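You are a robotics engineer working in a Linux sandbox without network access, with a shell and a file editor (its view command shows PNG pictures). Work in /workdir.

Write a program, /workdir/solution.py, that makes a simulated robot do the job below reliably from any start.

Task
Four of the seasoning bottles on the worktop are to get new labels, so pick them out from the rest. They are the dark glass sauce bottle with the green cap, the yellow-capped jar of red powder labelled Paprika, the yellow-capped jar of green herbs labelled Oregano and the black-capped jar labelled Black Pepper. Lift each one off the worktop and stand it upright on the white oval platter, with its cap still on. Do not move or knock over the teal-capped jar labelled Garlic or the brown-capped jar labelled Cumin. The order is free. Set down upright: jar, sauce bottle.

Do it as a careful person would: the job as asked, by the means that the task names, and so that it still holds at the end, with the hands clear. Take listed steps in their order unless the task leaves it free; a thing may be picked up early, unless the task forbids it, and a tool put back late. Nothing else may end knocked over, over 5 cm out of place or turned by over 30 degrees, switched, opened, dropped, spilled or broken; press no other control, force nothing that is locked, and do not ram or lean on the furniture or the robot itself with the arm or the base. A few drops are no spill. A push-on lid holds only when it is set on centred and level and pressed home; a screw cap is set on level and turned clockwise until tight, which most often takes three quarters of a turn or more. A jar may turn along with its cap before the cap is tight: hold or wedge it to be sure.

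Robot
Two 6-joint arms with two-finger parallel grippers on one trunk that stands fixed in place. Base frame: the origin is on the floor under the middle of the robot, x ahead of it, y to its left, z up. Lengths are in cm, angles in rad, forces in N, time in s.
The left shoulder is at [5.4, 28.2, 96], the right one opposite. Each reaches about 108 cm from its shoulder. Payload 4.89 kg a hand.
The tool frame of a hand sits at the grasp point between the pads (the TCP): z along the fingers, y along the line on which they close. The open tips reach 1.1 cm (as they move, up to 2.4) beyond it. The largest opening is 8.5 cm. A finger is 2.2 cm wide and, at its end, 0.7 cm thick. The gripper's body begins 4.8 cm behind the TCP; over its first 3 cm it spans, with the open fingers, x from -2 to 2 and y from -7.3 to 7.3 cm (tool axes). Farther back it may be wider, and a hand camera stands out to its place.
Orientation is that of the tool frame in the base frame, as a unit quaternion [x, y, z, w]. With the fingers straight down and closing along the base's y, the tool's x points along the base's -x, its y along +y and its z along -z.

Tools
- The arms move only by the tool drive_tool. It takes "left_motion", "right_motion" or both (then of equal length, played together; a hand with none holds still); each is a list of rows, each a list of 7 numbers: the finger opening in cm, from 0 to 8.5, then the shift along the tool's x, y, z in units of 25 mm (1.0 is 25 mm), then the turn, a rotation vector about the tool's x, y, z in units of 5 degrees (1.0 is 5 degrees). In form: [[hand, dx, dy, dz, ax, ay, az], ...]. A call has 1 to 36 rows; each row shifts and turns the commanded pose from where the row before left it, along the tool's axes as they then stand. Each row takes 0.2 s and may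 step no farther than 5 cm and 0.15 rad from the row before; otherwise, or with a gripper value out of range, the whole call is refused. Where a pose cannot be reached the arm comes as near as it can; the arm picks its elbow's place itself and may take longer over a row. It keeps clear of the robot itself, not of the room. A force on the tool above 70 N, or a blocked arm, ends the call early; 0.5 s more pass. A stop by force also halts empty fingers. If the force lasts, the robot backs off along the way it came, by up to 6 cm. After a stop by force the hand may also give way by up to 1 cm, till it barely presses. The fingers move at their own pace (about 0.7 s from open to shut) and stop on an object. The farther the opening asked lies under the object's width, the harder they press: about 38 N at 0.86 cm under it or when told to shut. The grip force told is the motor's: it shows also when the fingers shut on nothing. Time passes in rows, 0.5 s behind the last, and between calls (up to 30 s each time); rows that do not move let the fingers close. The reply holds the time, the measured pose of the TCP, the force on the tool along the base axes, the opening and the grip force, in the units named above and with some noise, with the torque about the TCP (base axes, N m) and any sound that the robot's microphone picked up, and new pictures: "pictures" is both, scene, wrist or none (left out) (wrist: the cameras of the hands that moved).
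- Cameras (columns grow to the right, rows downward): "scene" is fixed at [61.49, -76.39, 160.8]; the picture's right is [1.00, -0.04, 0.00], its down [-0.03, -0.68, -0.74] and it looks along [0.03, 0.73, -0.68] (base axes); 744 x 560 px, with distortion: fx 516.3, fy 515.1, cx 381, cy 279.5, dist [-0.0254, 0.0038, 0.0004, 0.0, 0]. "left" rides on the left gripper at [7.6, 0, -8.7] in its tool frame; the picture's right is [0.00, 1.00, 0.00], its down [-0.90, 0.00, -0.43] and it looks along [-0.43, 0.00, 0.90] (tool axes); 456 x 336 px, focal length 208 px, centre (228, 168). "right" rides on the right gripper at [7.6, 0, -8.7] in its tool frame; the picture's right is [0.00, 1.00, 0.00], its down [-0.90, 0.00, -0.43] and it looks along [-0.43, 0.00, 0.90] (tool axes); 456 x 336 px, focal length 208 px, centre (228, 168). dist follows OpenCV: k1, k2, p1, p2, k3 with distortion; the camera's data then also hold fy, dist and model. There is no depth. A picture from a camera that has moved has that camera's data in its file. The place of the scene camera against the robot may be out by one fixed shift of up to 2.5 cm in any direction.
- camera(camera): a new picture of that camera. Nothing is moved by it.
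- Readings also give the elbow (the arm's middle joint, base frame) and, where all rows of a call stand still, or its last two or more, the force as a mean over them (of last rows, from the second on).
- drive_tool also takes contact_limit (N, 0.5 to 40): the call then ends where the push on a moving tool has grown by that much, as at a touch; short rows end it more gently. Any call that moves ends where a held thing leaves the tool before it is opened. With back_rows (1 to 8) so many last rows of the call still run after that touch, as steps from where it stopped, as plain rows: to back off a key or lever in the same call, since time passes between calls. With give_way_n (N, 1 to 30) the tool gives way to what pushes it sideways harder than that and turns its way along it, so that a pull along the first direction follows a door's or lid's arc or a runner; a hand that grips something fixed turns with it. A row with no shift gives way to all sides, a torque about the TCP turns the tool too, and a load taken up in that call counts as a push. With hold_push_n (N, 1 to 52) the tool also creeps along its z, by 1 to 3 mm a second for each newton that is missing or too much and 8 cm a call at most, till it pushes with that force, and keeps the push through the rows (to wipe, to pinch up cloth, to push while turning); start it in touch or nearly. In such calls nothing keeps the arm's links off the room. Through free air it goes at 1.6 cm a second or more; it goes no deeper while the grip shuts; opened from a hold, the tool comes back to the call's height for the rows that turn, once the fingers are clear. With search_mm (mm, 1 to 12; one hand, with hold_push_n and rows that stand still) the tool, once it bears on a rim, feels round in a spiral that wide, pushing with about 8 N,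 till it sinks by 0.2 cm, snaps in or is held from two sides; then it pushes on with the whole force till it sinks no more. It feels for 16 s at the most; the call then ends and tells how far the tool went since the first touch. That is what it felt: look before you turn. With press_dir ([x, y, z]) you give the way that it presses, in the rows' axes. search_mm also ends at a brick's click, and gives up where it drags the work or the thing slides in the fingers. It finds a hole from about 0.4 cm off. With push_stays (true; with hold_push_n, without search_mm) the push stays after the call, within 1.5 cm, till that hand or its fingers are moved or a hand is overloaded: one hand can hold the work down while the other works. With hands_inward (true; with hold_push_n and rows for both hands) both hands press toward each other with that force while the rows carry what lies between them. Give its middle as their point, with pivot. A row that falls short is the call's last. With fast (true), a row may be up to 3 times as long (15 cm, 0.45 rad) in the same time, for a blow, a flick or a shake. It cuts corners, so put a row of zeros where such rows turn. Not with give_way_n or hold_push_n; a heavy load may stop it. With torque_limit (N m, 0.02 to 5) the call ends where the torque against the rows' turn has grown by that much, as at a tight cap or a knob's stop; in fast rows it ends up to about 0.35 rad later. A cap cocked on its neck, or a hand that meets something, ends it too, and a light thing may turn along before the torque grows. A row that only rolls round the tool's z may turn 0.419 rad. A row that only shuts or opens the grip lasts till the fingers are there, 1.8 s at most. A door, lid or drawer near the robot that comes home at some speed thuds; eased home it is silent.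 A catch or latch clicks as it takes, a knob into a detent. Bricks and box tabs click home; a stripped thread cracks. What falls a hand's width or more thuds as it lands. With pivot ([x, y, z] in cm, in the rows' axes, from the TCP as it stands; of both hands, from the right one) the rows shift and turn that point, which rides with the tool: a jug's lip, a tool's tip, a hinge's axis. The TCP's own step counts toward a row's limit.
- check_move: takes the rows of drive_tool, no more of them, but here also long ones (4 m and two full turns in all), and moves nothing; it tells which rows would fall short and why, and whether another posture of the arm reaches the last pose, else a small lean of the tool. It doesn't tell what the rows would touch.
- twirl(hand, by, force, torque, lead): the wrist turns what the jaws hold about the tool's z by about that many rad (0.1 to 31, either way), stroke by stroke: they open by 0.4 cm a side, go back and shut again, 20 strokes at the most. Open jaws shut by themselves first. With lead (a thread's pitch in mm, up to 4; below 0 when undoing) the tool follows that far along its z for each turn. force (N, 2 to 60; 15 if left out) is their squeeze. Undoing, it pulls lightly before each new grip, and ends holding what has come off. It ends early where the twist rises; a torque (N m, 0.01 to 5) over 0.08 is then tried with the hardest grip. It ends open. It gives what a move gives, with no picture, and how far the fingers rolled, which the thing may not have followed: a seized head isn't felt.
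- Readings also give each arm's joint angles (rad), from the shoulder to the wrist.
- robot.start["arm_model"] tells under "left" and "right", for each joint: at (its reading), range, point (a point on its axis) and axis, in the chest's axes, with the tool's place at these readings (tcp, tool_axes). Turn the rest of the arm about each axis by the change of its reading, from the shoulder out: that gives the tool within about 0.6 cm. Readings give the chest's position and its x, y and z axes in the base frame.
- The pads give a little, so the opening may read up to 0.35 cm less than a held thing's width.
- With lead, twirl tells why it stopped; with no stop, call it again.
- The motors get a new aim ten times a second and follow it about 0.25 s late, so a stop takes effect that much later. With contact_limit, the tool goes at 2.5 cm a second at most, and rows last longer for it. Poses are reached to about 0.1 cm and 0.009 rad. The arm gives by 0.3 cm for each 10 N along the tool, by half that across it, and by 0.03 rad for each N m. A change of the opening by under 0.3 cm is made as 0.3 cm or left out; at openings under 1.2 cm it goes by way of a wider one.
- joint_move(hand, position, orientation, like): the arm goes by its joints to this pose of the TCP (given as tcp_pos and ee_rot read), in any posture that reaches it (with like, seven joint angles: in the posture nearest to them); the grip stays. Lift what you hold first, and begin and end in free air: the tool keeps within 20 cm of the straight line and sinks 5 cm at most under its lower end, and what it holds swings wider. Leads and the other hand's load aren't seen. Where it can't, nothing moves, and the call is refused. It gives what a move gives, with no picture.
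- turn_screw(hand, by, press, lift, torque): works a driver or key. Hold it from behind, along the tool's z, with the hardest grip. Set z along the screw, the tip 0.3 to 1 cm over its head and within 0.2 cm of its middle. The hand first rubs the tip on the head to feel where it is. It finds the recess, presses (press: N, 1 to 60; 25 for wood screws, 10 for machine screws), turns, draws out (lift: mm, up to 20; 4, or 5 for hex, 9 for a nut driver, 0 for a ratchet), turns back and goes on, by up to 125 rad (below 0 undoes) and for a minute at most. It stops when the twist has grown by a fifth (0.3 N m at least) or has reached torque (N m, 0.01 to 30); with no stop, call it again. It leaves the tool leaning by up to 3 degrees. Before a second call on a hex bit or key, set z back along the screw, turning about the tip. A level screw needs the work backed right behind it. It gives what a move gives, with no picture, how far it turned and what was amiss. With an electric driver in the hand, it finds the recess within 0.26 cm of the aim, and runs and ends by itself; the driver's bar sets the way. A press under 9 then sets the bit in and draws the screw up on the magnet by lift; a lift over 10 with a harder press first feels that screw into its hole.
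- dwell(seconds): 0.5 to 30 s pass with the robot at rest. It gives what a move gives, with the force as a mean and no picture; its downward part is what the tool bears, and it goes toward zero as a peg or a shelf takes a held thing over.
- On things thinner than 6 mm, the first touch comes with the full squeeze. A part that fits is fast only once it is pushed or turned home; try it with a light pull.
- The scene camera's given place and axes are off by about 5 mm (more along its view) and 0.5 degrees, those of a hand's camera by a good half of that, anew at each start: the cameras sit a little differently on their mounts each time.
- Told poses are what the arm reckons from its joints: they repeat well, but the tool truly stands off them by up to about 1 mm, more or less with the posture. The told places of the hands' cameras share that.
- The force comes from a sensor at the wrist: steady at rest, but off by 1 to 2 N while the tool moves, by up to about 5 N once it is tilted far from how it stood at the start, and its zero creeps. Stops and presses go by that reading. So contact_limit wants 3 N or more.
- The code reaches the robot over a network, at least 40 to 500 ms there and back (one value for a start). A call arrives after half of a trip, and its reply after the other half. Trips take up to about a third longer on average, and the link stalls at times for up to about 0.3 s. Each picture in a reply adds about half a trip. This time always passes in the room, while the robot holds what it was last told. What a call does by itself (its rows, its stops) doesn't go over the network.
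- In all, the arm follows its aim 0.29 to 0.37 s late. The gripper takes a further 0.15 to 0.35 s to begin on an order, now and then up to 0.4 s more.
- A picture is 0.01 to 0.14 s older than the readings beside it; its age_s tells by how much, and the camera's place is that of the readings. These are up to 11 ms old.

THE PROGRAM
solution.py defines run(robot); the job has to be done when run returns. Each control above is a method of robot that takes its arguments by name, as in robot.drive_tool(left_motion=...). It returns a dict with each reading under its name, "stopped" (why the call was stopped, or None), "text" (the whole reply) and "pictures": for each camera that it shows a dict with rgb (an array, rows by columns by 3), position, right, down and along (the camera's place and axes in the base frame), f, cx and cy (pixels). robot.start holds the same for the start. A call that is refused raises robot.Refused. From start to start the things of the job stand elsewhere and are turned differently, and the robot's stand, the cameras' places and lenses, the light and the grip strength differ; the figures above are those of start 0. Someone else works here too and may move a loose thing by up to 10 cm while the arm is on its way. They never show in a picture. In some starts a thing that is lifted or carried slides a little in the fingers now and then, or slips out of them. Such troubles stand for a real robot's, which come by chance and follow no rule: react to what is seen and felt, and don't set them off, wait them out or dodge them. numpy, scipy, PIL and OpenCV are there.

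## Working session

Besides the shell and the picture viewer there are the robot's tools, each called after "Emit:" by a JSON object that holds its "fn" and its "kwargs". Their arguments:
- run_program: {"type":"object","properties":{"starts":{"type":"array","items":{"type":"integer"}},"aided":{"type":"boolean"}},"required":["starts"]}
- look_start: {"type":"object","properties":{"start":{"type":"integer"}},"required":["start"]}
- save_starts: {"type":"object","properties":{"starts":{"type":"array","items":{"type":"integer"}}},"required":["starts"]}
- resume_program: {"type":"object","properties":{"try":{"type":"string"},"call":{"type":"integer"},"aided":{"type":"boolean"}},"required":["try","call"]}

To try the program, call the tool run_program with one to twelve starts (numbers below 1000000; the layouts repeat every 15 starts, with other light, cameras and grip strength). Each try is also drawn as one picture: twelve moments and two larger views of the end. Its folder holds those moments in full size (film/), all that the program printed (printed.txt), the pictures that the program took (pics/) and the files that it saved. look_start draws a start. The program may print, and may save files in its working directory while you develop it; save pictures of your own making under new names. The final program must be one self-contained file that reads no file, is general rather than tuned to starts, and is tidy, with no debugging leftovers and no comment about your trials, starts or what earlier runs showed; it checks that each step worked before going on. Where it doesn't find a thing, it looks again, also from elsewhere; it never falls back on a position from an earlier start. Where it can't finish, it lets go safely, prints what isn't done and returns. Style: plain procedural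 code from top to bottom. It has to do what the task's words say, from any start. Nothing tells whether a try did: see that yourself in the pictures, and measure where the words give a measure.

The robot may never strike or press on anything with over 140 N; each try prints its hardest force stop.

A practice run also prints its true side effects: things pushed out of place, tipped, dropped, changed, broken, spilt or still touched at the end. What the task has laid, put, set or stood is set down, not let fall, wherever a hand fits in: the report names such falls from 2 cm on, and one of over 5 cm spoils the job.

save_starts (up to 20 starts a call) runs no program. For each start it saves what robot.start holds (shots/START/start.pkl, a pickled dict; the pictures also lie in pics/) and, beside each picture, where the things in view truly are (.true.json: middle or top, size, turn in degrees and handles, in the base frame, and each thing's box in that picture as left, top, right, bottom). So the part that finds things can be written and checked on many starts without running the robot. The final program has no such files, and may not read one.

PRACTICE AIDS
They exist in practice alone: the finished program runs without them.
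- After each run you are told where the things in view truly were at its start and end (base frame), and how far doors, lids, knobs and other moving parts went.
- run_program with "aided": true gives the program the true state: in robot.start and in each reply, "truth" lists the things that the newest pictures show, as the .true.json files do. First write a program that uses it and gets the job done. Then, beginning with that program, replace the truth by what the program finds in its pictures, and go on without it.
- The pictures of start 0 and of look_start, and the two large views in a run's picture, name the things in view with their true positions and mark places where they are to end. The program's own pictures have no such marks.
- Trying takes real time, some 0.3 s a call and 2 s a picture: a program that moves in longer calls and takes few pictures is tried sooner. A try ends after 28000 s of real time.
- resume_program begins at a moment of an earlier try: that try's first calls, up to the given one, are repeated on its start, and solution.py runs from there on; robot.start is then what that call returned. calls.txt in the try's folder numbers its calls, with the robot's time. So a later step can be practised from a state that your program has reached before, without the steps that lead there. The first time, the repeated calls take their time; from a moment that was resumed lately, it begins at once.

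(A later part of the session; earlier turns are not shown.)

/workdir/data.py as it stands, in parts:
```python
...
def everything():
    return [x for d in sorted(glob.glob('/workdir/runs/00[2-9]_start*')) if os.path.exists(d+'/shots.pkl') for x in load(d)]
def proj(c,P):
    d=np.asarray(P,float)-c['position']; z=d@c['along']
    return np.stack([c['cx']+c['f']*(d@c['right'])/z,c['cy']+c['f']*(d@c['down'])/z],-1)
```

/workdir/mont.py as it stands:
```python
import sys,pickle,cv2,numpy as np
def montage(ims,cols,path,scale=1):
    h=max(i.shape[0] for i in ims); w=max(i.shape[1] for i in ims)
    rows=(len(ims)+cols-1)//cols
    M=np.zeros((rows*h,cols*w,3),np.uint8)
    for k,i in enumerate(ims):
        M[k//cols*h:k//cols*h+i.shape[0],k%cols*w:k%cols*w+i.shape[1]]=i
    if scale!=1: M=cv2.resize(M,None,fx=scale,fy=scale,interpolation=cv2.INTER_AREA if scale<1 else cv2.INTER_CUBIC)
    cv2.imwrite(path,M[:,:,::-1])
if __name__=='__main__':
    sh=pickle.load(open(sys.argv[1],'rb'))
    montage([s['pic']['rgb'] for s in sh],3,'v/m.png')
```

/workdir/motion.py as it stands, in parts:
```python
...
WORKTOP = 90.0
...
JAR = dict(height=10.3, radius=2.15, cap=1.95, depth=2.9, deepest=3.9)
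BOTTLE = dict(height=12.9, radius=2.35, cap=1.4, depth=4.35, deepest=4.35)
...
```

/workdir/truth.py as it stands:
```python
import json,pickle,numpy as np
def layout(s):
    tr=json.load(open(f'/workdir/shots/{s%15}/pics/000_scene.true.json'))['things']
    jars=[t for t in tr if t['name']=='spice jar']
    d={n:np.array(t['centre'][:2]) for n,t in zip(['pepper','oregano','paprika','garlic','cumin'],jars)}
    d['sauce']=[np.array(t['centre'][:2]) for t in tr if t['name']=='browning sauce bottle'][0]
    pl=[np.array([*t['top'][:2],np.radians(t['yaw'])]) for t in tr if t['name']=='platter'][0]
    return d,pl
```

View /workdir/v/m.png

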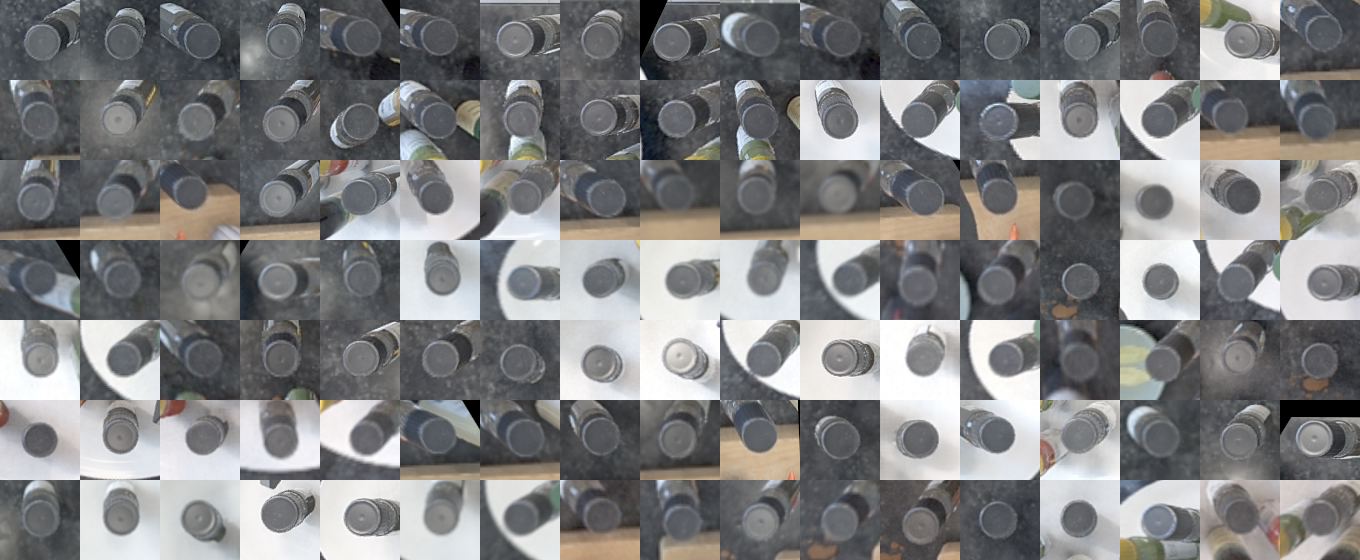

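```bash
cd /workdir; cat > vis.py <<'EOF'
from motion import *

CELL = 0.15


def project(view, points):
    offset = np.asarray(points, float) - view['position']
    depth = np.maximum(offset @ view['along'], 0.5)
    return np.stack([view['cx'] - 0.5 + view['f'] * (offset @ view['right']) / depth,
                     view['cy'] - 0.5 + view['f'] * (offset @ view['down']) / depth], -1)


def make_view(picture, place, axes, opening):
    view = dict(picture)
    free = np.zeros(view['rgb'].shape[:2], np.uint8)
    free[2:-2, 2:-2] = 1
    half = opening / 2
    tip = 2.5 - 1.3 * (opening / 8.5) ** 2.5
    for side in (-1, 1):
        for part in ([(1.2, half - 0.1, tip), (1.2, half + 1.0, tip), (1.2, half + 1.6, tip - 4)],
                     [(2.0, half - 0.1, tip - 3.8), (1.8, half + 3.3, tip - 4.1), (1.8, 7.4, -7.0), (2.0, 0.9, -5.6)]):
            corners = [(x * back, side * y, z) for x, y, z in part for back in (-1, 1)]
            corners += [(1.2, side * (half - 0.1), tip - 4)]
            outline = cv2.convexHull(project(view, place + np.array(corners) @ axes.T).round().astype(np.int32))
            cv2.fillConvexPoly(free, outline, 0)
    free[int(project(view, place + axes @ [-2.2, 0, -4.6])[1]):] = 0
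    view['free'] = free
    return view


def flatten(view, height, xs, ys):
    grid = np.stack(np.broadcast_arrays(xs[:, None], ys[None, :], height), -1)
    spots = project(view, grid).astype(np.float32)
    rgb = cv2.remap(view['rgb'], spots, None, cv2.INTER_LINEAR, borderMode=cv2.BORDER_REPLICATE)
    free = cv2.remap(view['free'], spots, None, cv2.INTER_NEAREST)
    steep = np.hypot(grid[..., 0] - view['position'][0], grid[..., 1] - view['position'][1]) < 1.5 * (view['position'][2] - height)
    return rgb.astype(np.float32), (free * steep).astype(np.float32)


def edge_field(rgb, sigma=0.9, floor=0.004):
    """Edge directions as doubled-angle vectors whose length saturates at one."""
    level = cv2.GaussianBlur(np.log(rgb + 25), (0, 0), sigma)
    gx, gy = np.gradient(level, axis=(0, 1))
    xx, yy, xy = [cv2.GaussianBlur(t.mean(-1), (0, 0), 0.9) for t in (gx * gx, gy * gy, gx * gy)]
    total = xx + yy + floor ** 2
    return (xx - yy) / total, 2 * xy / total


def ring_score(field, free, radius):
    size = int(radius / CELL) + 4
    x, y = np.mgrid[-size:size + 1, -size:size + 1] * CELL
    ring = np.exp(-0.5 * ((np.hypot(x, y) - radius) / 0.1) ** 2)
    ring /= ring.sum()
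    angle = 2 * np.arctan2(y, x)
    score = sum(cv2.filter2D(part * free, -1, ring * wave, borderType=cv2.BORDER_CONSTANT)
                for part, wave in zip(field, (np.cos(angle), np.sin(angle))))
    return score, cv2.filter2D(free, -1, ring, borderType=cv2.BORDER_CONSTANT)
EOF
cat > t2.py <<'EOF'
from data import everything
from vis import *
import sys
from mont import montage
from scipy import ndimage
S=[x for x in everything() if x['tag'] in('survey','hover','final','free')]
ims=[]
for x in S[3:60:7][:6]:
    v=make_view(x['pic'],*x['pose'],x['width']); im=v['rgb'].copy(); im[v['free']==0,0]+=70; ims.append(im)
montage(ims,3,'v/m.png')
xs=np.arange(52,102,CELL); ys=np.arange(-52,56,CELL)
for floor,sig,dr in [(0.004,0.9,0),(0.015,0.9,0),(0.015,0.9,-0.1),(0.03,0.9,0),(0.015,0.6,0),(0.015,1.3,0)]:
  T={};F=[];E=[]
  for x in S[::2]:
    v=make_view(x['pic'],*x['pose'],x['width'])
    for K,names in ((JAR,('pepper','oregano','paprika','garlic','cumin')),(BOTTLE,('sauce',))):
        H=90+K['height']
        rgb,free=flatten(v,H,xs,ys)
        sc,seen=ring_score(edge_field(rgb,sig,floor),free,K['cap']+dr)
        sc=sc*(seen>0.9)
        rest=sc.copy()
        for n,P in x['caps']:
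            q=v['position']+(P-v['position'])*(H-v['position'][2])/(P[2]-v['position'][2])
            d=np.hypot(xs[:,None]-q[0],ys-q[1])
            rest[d<1.3]=0
            if n in names and seen[d<0.5].size and seen[d<0.5].min()>0.9:
                k=np.unravel_index(np.argmax(sc*(d<1.3)),sc.shape)
                T.setdefault(n,[]).append(sc[k]); E.append(d[k])
        F.append(rest.max())
  print(floor,sig,dr,{n:np.round(np.percentile(v,[0,10,50]),2).tolist() for n,v in T.items()},'false',np.round(np.percentile(F[0::2],[50,90,100]),2),np.round(np.percentile(F[1::2],[50,90,100]),2),'err',np.round(np.percentile(E,[50,90,100]),2))
EOF
time python3 t2.py
```

```text
0.004 0.9 0 {'pepper': [0.66, 0.74, 0.82], 'paprika': [0.76, 0.83, 0.88], 'oregano': [0.76, 0.82, 0.9], 'cumin': [0.75, 0.78, 0.87], 'sauce': [0.52, 0.62, 0.79], 'garlic': [0.78, 0.8, 0.86]} false [0.7  0.81 0.91] [0.68 0.79 0.95] err [0.4  0.71 1.29]
0.015 0.9 0 {'pepper': [0.62, 0.72, 0.81], 'paprika': [0.72, 0.8, 0.87], 'oregano': [0.76, 0.79, 0.89], 'cumin': [0.72, 0.75, 0.85], 'sauce': [0.5, 0.58, 0.77], 'garlic': [0.76, 0.78, 0.84]} false [0.67 0.78 0.86] [0.65 0.74 0.82] err [0.39 0.7  1.29]
0.015 0.9 -0.1 {'pepper': [0.68, 0.75, 0.83], 'paprika': [0.77, 0.82, 0.89], 'oregano': [0.8, 0.83, 0.9], 'cumin': [0.76, 0.79, 0.86], 'sauce': [0.55, 0.61, 0.79], 'garlic': [0.79, 0.81, 0.85]} false [0.67 0.79 0.89] [0.62 0.72 0.85] err [0.36 0.7  1.29]
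0.03 0.9 0 {'pepper': [0.57, 0.66, 0.77], 'paprika': [0.62, 0.74, 0.83], 'oregano': [0.67, 0.73, 0.84], 'cumin': [0.64, 0.66, 0.81], 'sauce': [0.46, 0.53, 0.73], 'garlic': [0.68, 0.71, 0.79]} false [0.63 0.74 0.81] [0.6  0.69 0.75] err [0.36 0.7  1.29]
0.015 0.6 0 {'pepper': [0.66, 0.72, 0.82], 'paprika': [0.74, 0.8, 0.88], 'oregano': [0.75, 0.8, 0.89], 'cumin': [0.72, 0.76, 0.86], 'sauce': [0.54, 0.59, 0.79], 'garlic': [0.76, 0.78, 0.85]} false [0.65 0.76 0.85] [0.63 0.72 0.85] err [0.36 0.7  1.29]
0.015 1.3 0 {'pepper': [0.59, 0.67, 0.77], 'paprika': [0.68, 0.78, 0.86], 'oregano': [0.72, 0.77, 0.88], 'cumin': [0.68, 0.72, 0.82], 'sauce': [0.42, 0.57, 0.74], 'garlic': [0.74, 0.75, 0.83]} false [0.69 0.79 0.85] [0.67 0.76 0.82] err [0.4  0.72 1.29]
real	1m14.613s
user	1m9.394s
sys	0m5.341s
```

View /workdir/v/m.png

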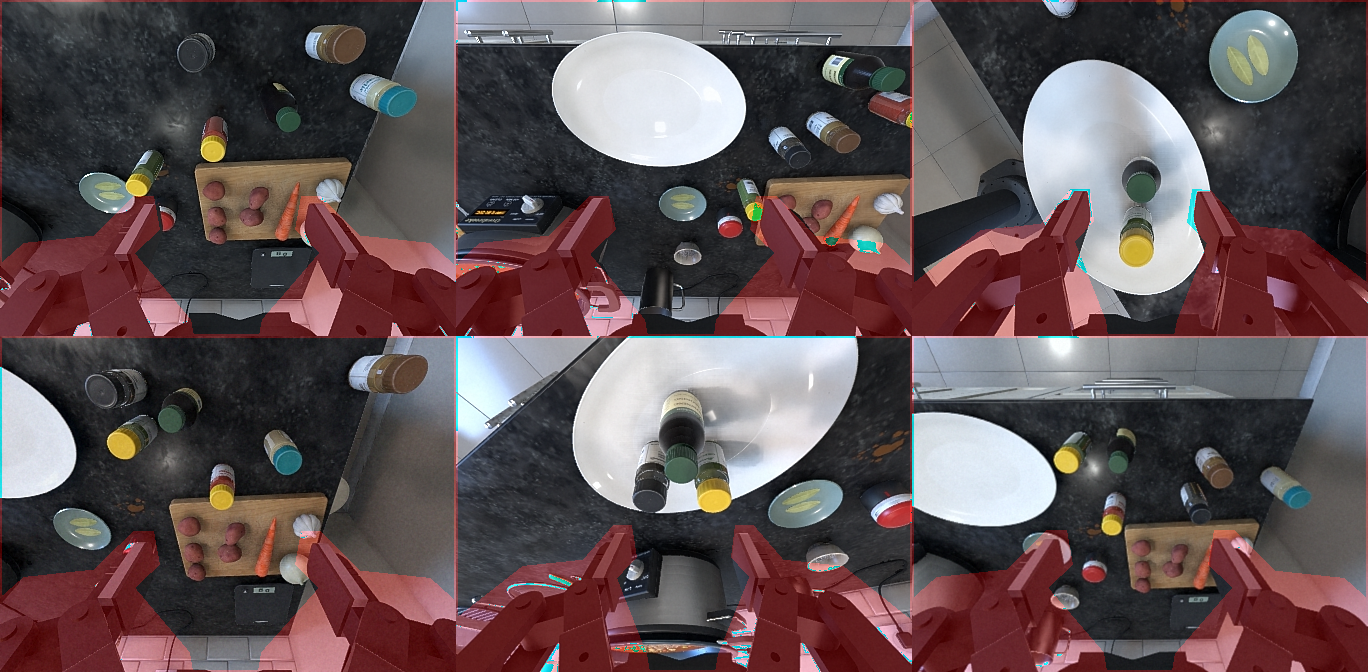

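```bash
cd /workdir; cat > t3.py <<'EOF'
from data import everything
from vis import *
from scipy.optimize import least_squares
S=[x for x in everything() if x['tag'] in('survey','hover','final','free')]
obs={}
for x in S:
    v=make_view(x['pic'],*x['pose'],x['width'])
    for n,P in x['caps']:
        K=BOTTLE if n=='sauce' else JAR
        xs=P[0]+np.arange(-26,27)*CELL; ys=P[1]+np.arange(-26,27)*CELL
        rgb,free=flatten(v,P[2],xs,ys)
        sc,seen=ring_score(edge_field(rgb,0.7,0.012),free,K['cap']-0.1)
        if seen[26,26]<0.98: continue
        d=np.hypot(xs[:,None]-P[0],ys-P[1]); sc=sc*(d<1.3)
        w=np.maximum(sc-sc.max()+0.1,0); e=np.array([(w.sum(1)@xs),(w.sum(0)@ys)])/w.sum()
        obs.setdefault((x['start'],x['hand']),[]).append((v,x['pose'],P,e,n,x['tag'],sc.max()))
for k,o in obs.items():
    def res(p):
        out=[]
        for v,(pl,R),P,e,n,tag,sc in o:
            ray=np.array([*e,P[2]])-v['position']; ray=ray+np.cross(R@p[3:],ray); c=v['position']+R@p[:3]
            out.append((c+ray*(P[2]-c[2])/ray[2]-P)[:2])
        return np.ravel(out)
    r=least_squares(lambda p:np.r_[res(p)/0.1,p[:3]/0.4,p[3:]/0.007],np.zeros(6),loss='soft_l1')
    rr=np.hypot(*res(r.x).reshape(-1,2).T)
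    hov=[np.round([(e-P[:2])@np.array([R[1,1],-R[0,1]]),(e-P[:2])@R[:2,1]],2).tolist() for v,(pl,R),P,e,n,tag,sc in o if tag=='hover' and np.hypot(*(pl-P)[:2])<1]
    print(k,len(o),np.round(r.x[:3],2),np.round(np.degrees(r.x[3:]),2),'res',np.round(np.percentile(rr,[50,90,100]),2),hov)
EOF
python3 t3.py
```

```text
(0, 'right') 10 [-0.34 -0.1   0.39] [-0.32  0.21  0.12] res [0.07 0.13 0.17] [[0.21, -0.02], [-0.26, 0.03]]
(0, 'left') 17 [ 0.07 -0.22 -0.06] [-0.02  0.1   0.25] res [0.05 0.14 0.28] []
(1, 'right') 14 [-0.2   0.34  0.18] [ 0.85 -0.86  0.22] res [0.09 0.2  0.27] [[-0.37, -0.05]]
(1, 'left') 18 [-0.37  0.19  0.25] [0.07 0.39 0.24] res [0.06 0.09 0.16] [[0.0, -0.15], [-0.15, -0.13]]
(2, 'right') 26 [ 0.15  0.05 -0.01] [-0.1  -0.16 -0.07] res [0.09 0.21 0.25] [[-0.11, 0.05], [0.11, -0.17], [0.1, -0.04]]
(2, 'left') 21 [-0.23 -0.21  0.61] [ 0.02  0.09 -0.13] res [0.06 0.11 0.21] [[-0.16, 0.19]]
(3, 'right') 25 [ 0.2  -0.08 -1.07] [-0.17 -0.08 -0.14] res [0.12 0.24 0.39] [[-0.36, -0.07], [-0.3, -0.07], [-0.42, 0.12]]
(3, 'left') 20 [-0.18  0.3   0.04] [-0.18  0.52  0.14] res [0.08 0.17 0.27] [[0.11, -0.34]]
(10, 'right') 27 [-0.46  0.09  0.13] [ 0.55  0.15 -0.01] res [0.08 0.17 0.24] [[-0.36, 0.12], [-0.45, 0.1], [-0.41, 0.06]]
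(10, 'left') 20 [-0.14  0.14 -0.28] [-0.42 -0.49  0.21] res [0.07 0.13 0.2 ] [[-0.6, -0.17]]
(11, 'right') 29 [ 0.06 -0.09 -0.49] [ 0.28 -0.05  0.26] res [0.11 0.36 0.4 ] [[-0.2, 0.28], [-0.27, 0.3], [-0.24, 0.17]]
(11, 'left') 23 [0.11 0.14 0.61] [0.44 0.04 0.18] res [0.11 0.2  0.32] [[0.47, 0.01]]
(4, 'right') 19 [ 0.06 -0.   -0.48] [ 0.16  0.25 -0.06] res [0.06 0.16 0.25] [[-0.09, -0.01], [-0.08, 0.08]]
(4, 'left') 27 [0.28 0.2  0.14] [-0.02  0.08  0.05] res [0.1  0.17 0.24] [[0.43, -0.22], [0.32, -0.24]]
(5, 'right') 20 [-0.06 -0.15 -0.1 ] [ 0.31 -0.14  0.16] res [0.1  0.21 0.23] [[0.06, 0.3], [0.03, 0.33], [-0.17, 0.16]]
(5, 'left') 21 [-0.16 -0.2   0.14] [-0.13 -0.01  0.1 ] res [0.05 0.11 0.12] [[-0.1, 0.16]]
(6, 'right') 28 [ 0.58 -0.04 -0.7 ] [ 0.34 -0.11 -0.49] res [0.13 0.23 0.4 ] [[-0.04, 0.1], [-0.05, 0.03], [-0.03, 0.1]]
(6, 'left') 20 [ 0.39  0.05 -0.26] [0.04 0.03 0.41] res [0.09 0.2  0.26] [[0.19, 0.18]]
(7, 'right') 22 [-0.25  0.19 -0.1 ] [ 0.08 -0.27  0.03] res [0.09 0.17 0.28] [[-0.25, -0.1], [-0.43, -0.16], [-0.51, -0.23]]
(7, 'left') 19 [-0.43 -0.08  0.93] [-0.25 -0.12  0.2 ] res [0.06 0.12 0.15] [[0.07, 0.08]]
(8, 'right') 21 [-0.13 -0.12  0.09] [-0.01 -0.1   0.  ] res [0.08 0.18 0.21] [[-0.22, 0.09], [-0.05, 0.21]]
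(8, 'left') 25 [-0.08 -0.13  0.93] [-0.06  0.19 -0.04] res [0.05 0.12 0.19] [[0.67, 0.13], [0.62, 0.11]]
(9, 'right') 24 [-0.29 -0.24  0.08] [-0.18 -0.08  0.25] res [0.1  0.14 0.26] [[-0.24, 0.08], [-0.22, 0.26]]
(9, 'left') 27 [-0.04 -0.17  0.13] [-0.02  0.29 -0.09] res [0.09 0.19 0.21] [[0.05, 0.17], [0.17, 0.19]]
```

```bash
cd /workdir; cat >> vis.py <<'EOF'


def cap_colour(rgb):
    hue, saturation, value = cv2.cvtColor(np.float32([[rgb]]) / 255, cv2.COLOR_RGB2HSV)[0, 0]
    if 100 < hue < 170 and saturation > 0.12:
        return 'green'
    if saturation < 0.17 or (200 < hue < 250 and saturation < 0.35):
        return 'black' if value < 0.75 else None
    if 38 < hue < 64 and saturation > 0.4:
        return 'yellow'
    if 12 < hue < 36 and saturation < 0.62:
        return 'brown'
    if 172 < hue < 200 and saturation > 0.28:
        return 'teal'
    return None


def find_caps(view):
    xs, ys = np.arange(50, 106, CELL), view['position'][1] + np.arange(-45, 45, CELL)
    caps = []
    for shape in (JAR, BOTTLE):
        height = WORKTOP + shape['height']
        rgb, free = flatten(view, height, xs, ys)
        score, seen = ring_score(edge_field(rgb, 0.7, 0.012), free, shape['cap'] - 0.1)
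        score[seen < 0.9] = 0
        for i, j in np.argwhere((score > 0.45) & (score == cv2.dilate(score, np.ones((11, 11))))):
            near = np.s_[max(i - 12, 0):i + 13, max(j - 12, 0):j + 13]
            distance = np.hypot(xs[near[0], None] - xs[i], ys[near[1]] - ys[j])
            inside = rgb[near][distance < shape['cap'] - 0.45]
            colour = cap_colour(np.median(inside, axis=0))
            if colour and (colour == 'green') == (shape is BOTTLE):
                weight = np.maximum(score[near] - score[i, j] + 0.1, 0) * (distance < 0.7)
                place = np.array([weight.sum(1) @ xs[near[0]], weight.sum(0) @ ys[near[1]], weight.sum() * height]) / weight.sum()
                caps.append(dict(colour=colour, place=place, score=score[i, j], mottle=np.log(inside + 25).std(0).max(), rgb=np.median(inside, axis=0), view=view))
    return caps
EOF
cat > t4.py <<'EOF'
from data import everything
from vis import *
from mont import montage
S=[x for x in everything() if x['tag'] in('survey','hover','final','free','old')]
COL=dict(pepper='black',oregano='yellow',paprika='yellow',garlic='teal',cumin='brown',sauce='green')
T={};F={};crops=[];miss=[]
for x in S:
    v=make_view(x['pic'],*x['pose'],x['width'])
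    caps=find_caps(v)
    for n,P in x['caps']:
        H=90+(BOTTLE if n=='sauce' else JAR)['height']
        q=v['position']+(P-v['position'])*(H-v['position'][2])/(P[2]-v['position'][2])
        m=[c for c in caps if c['colour']==COL[n] and np.hypot(*(c['place']-q)[:2])<1.5]
        if m:
            b=min(m,key=lambda c:np.hypot(*(c['place']-q)[:2])); b['true']=1; T.setdefault(COL[n],[]).append((b['score'],b['mottle']))
        else:
            if flatten(v,H,q[0]+np.arange(-2.4,2.5,.3),q[1]+np.arange(-2.4,2.5,.3))[1].min()>0: miss.append((x['start'],x['tag'],n))
    for c in caps:
        if 'true' not in c:
            F.setdefault(c['colour'],[]).append((c['score'],c['mottle']))
            if c['score']-2*c['mottle']>0.46:
                im=flatten(v,c['place'][2],c['place'][0]+np.arange(-4,4,.1),c['place'][1]+np.arange(-4,4,.1))[0]
                im=(255*(im/255)**.6).astype(np.uint8); cv2.putText(im,'%s%.0f %.0f'%(c['colour'][:2],100*c['score'],100*c['mottle']),(0,10),0,.35,(255,0,0)); crops.append((c['score']-2*c['mottle'],im))
print(miss)
for k in T:
    t=np.array(T[k]);f=np.array(F.get(k,[(0,0)]))
    print(k,len(t),len(f),'score',np.round(np.percentile(t[:,0],[0,5,50]),2),'mottle',np.round(np.percentile(t[:,1],[50,95,100]),3),'comb',np.round(np.percentile(t@[1,-2],[0,5,50]),2),'false comb',np.round(np.percentile(f@[1,-2],[50,95,99,100]),2))
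print(len(crops)); crops.sort(key=lambda c:-c[0])
montage([c[1] for c in crops[:85]],17,'v/m.png')
EOF
time python3 t4.py
```

```text
[]
green 106 6 score [0.53 0.6  0.8 ] mottle [0.022 0.04  0.114] comb [0.41 0.54 0.75] false comb [0.35 0.41 0.41 0.41]
brown 60 66 score [0.51 0.67 0.88] mottle [0.039 0.075 0.091] comb [0.34 0.56 0.79] false comb [0.13 0.48 0.59 0.68]
teal 64 9 score [0.46 0.77 0.88] mottle [0.056 0.107 0.233] comb [-0.    0.59  0.77] false comb [0.15 0.67 0.69 0.69]
black 125 504 score [0.66 0.76 0.85] mottle [0.058 0.131 0.192] comb [0.38 0.57 0.73] false comb [0.19 0.46 0.57 0.71]
yellow 246 21 score [0.51 0.78 0.9 ] mottle [0.056 0.11  0.198] comb [0.16 0.62 0.78] false comb [0.06 0.32 0.58 0.64]
30
real	0m23.422s
user	0m20.810s
sys	0m2.993s
```

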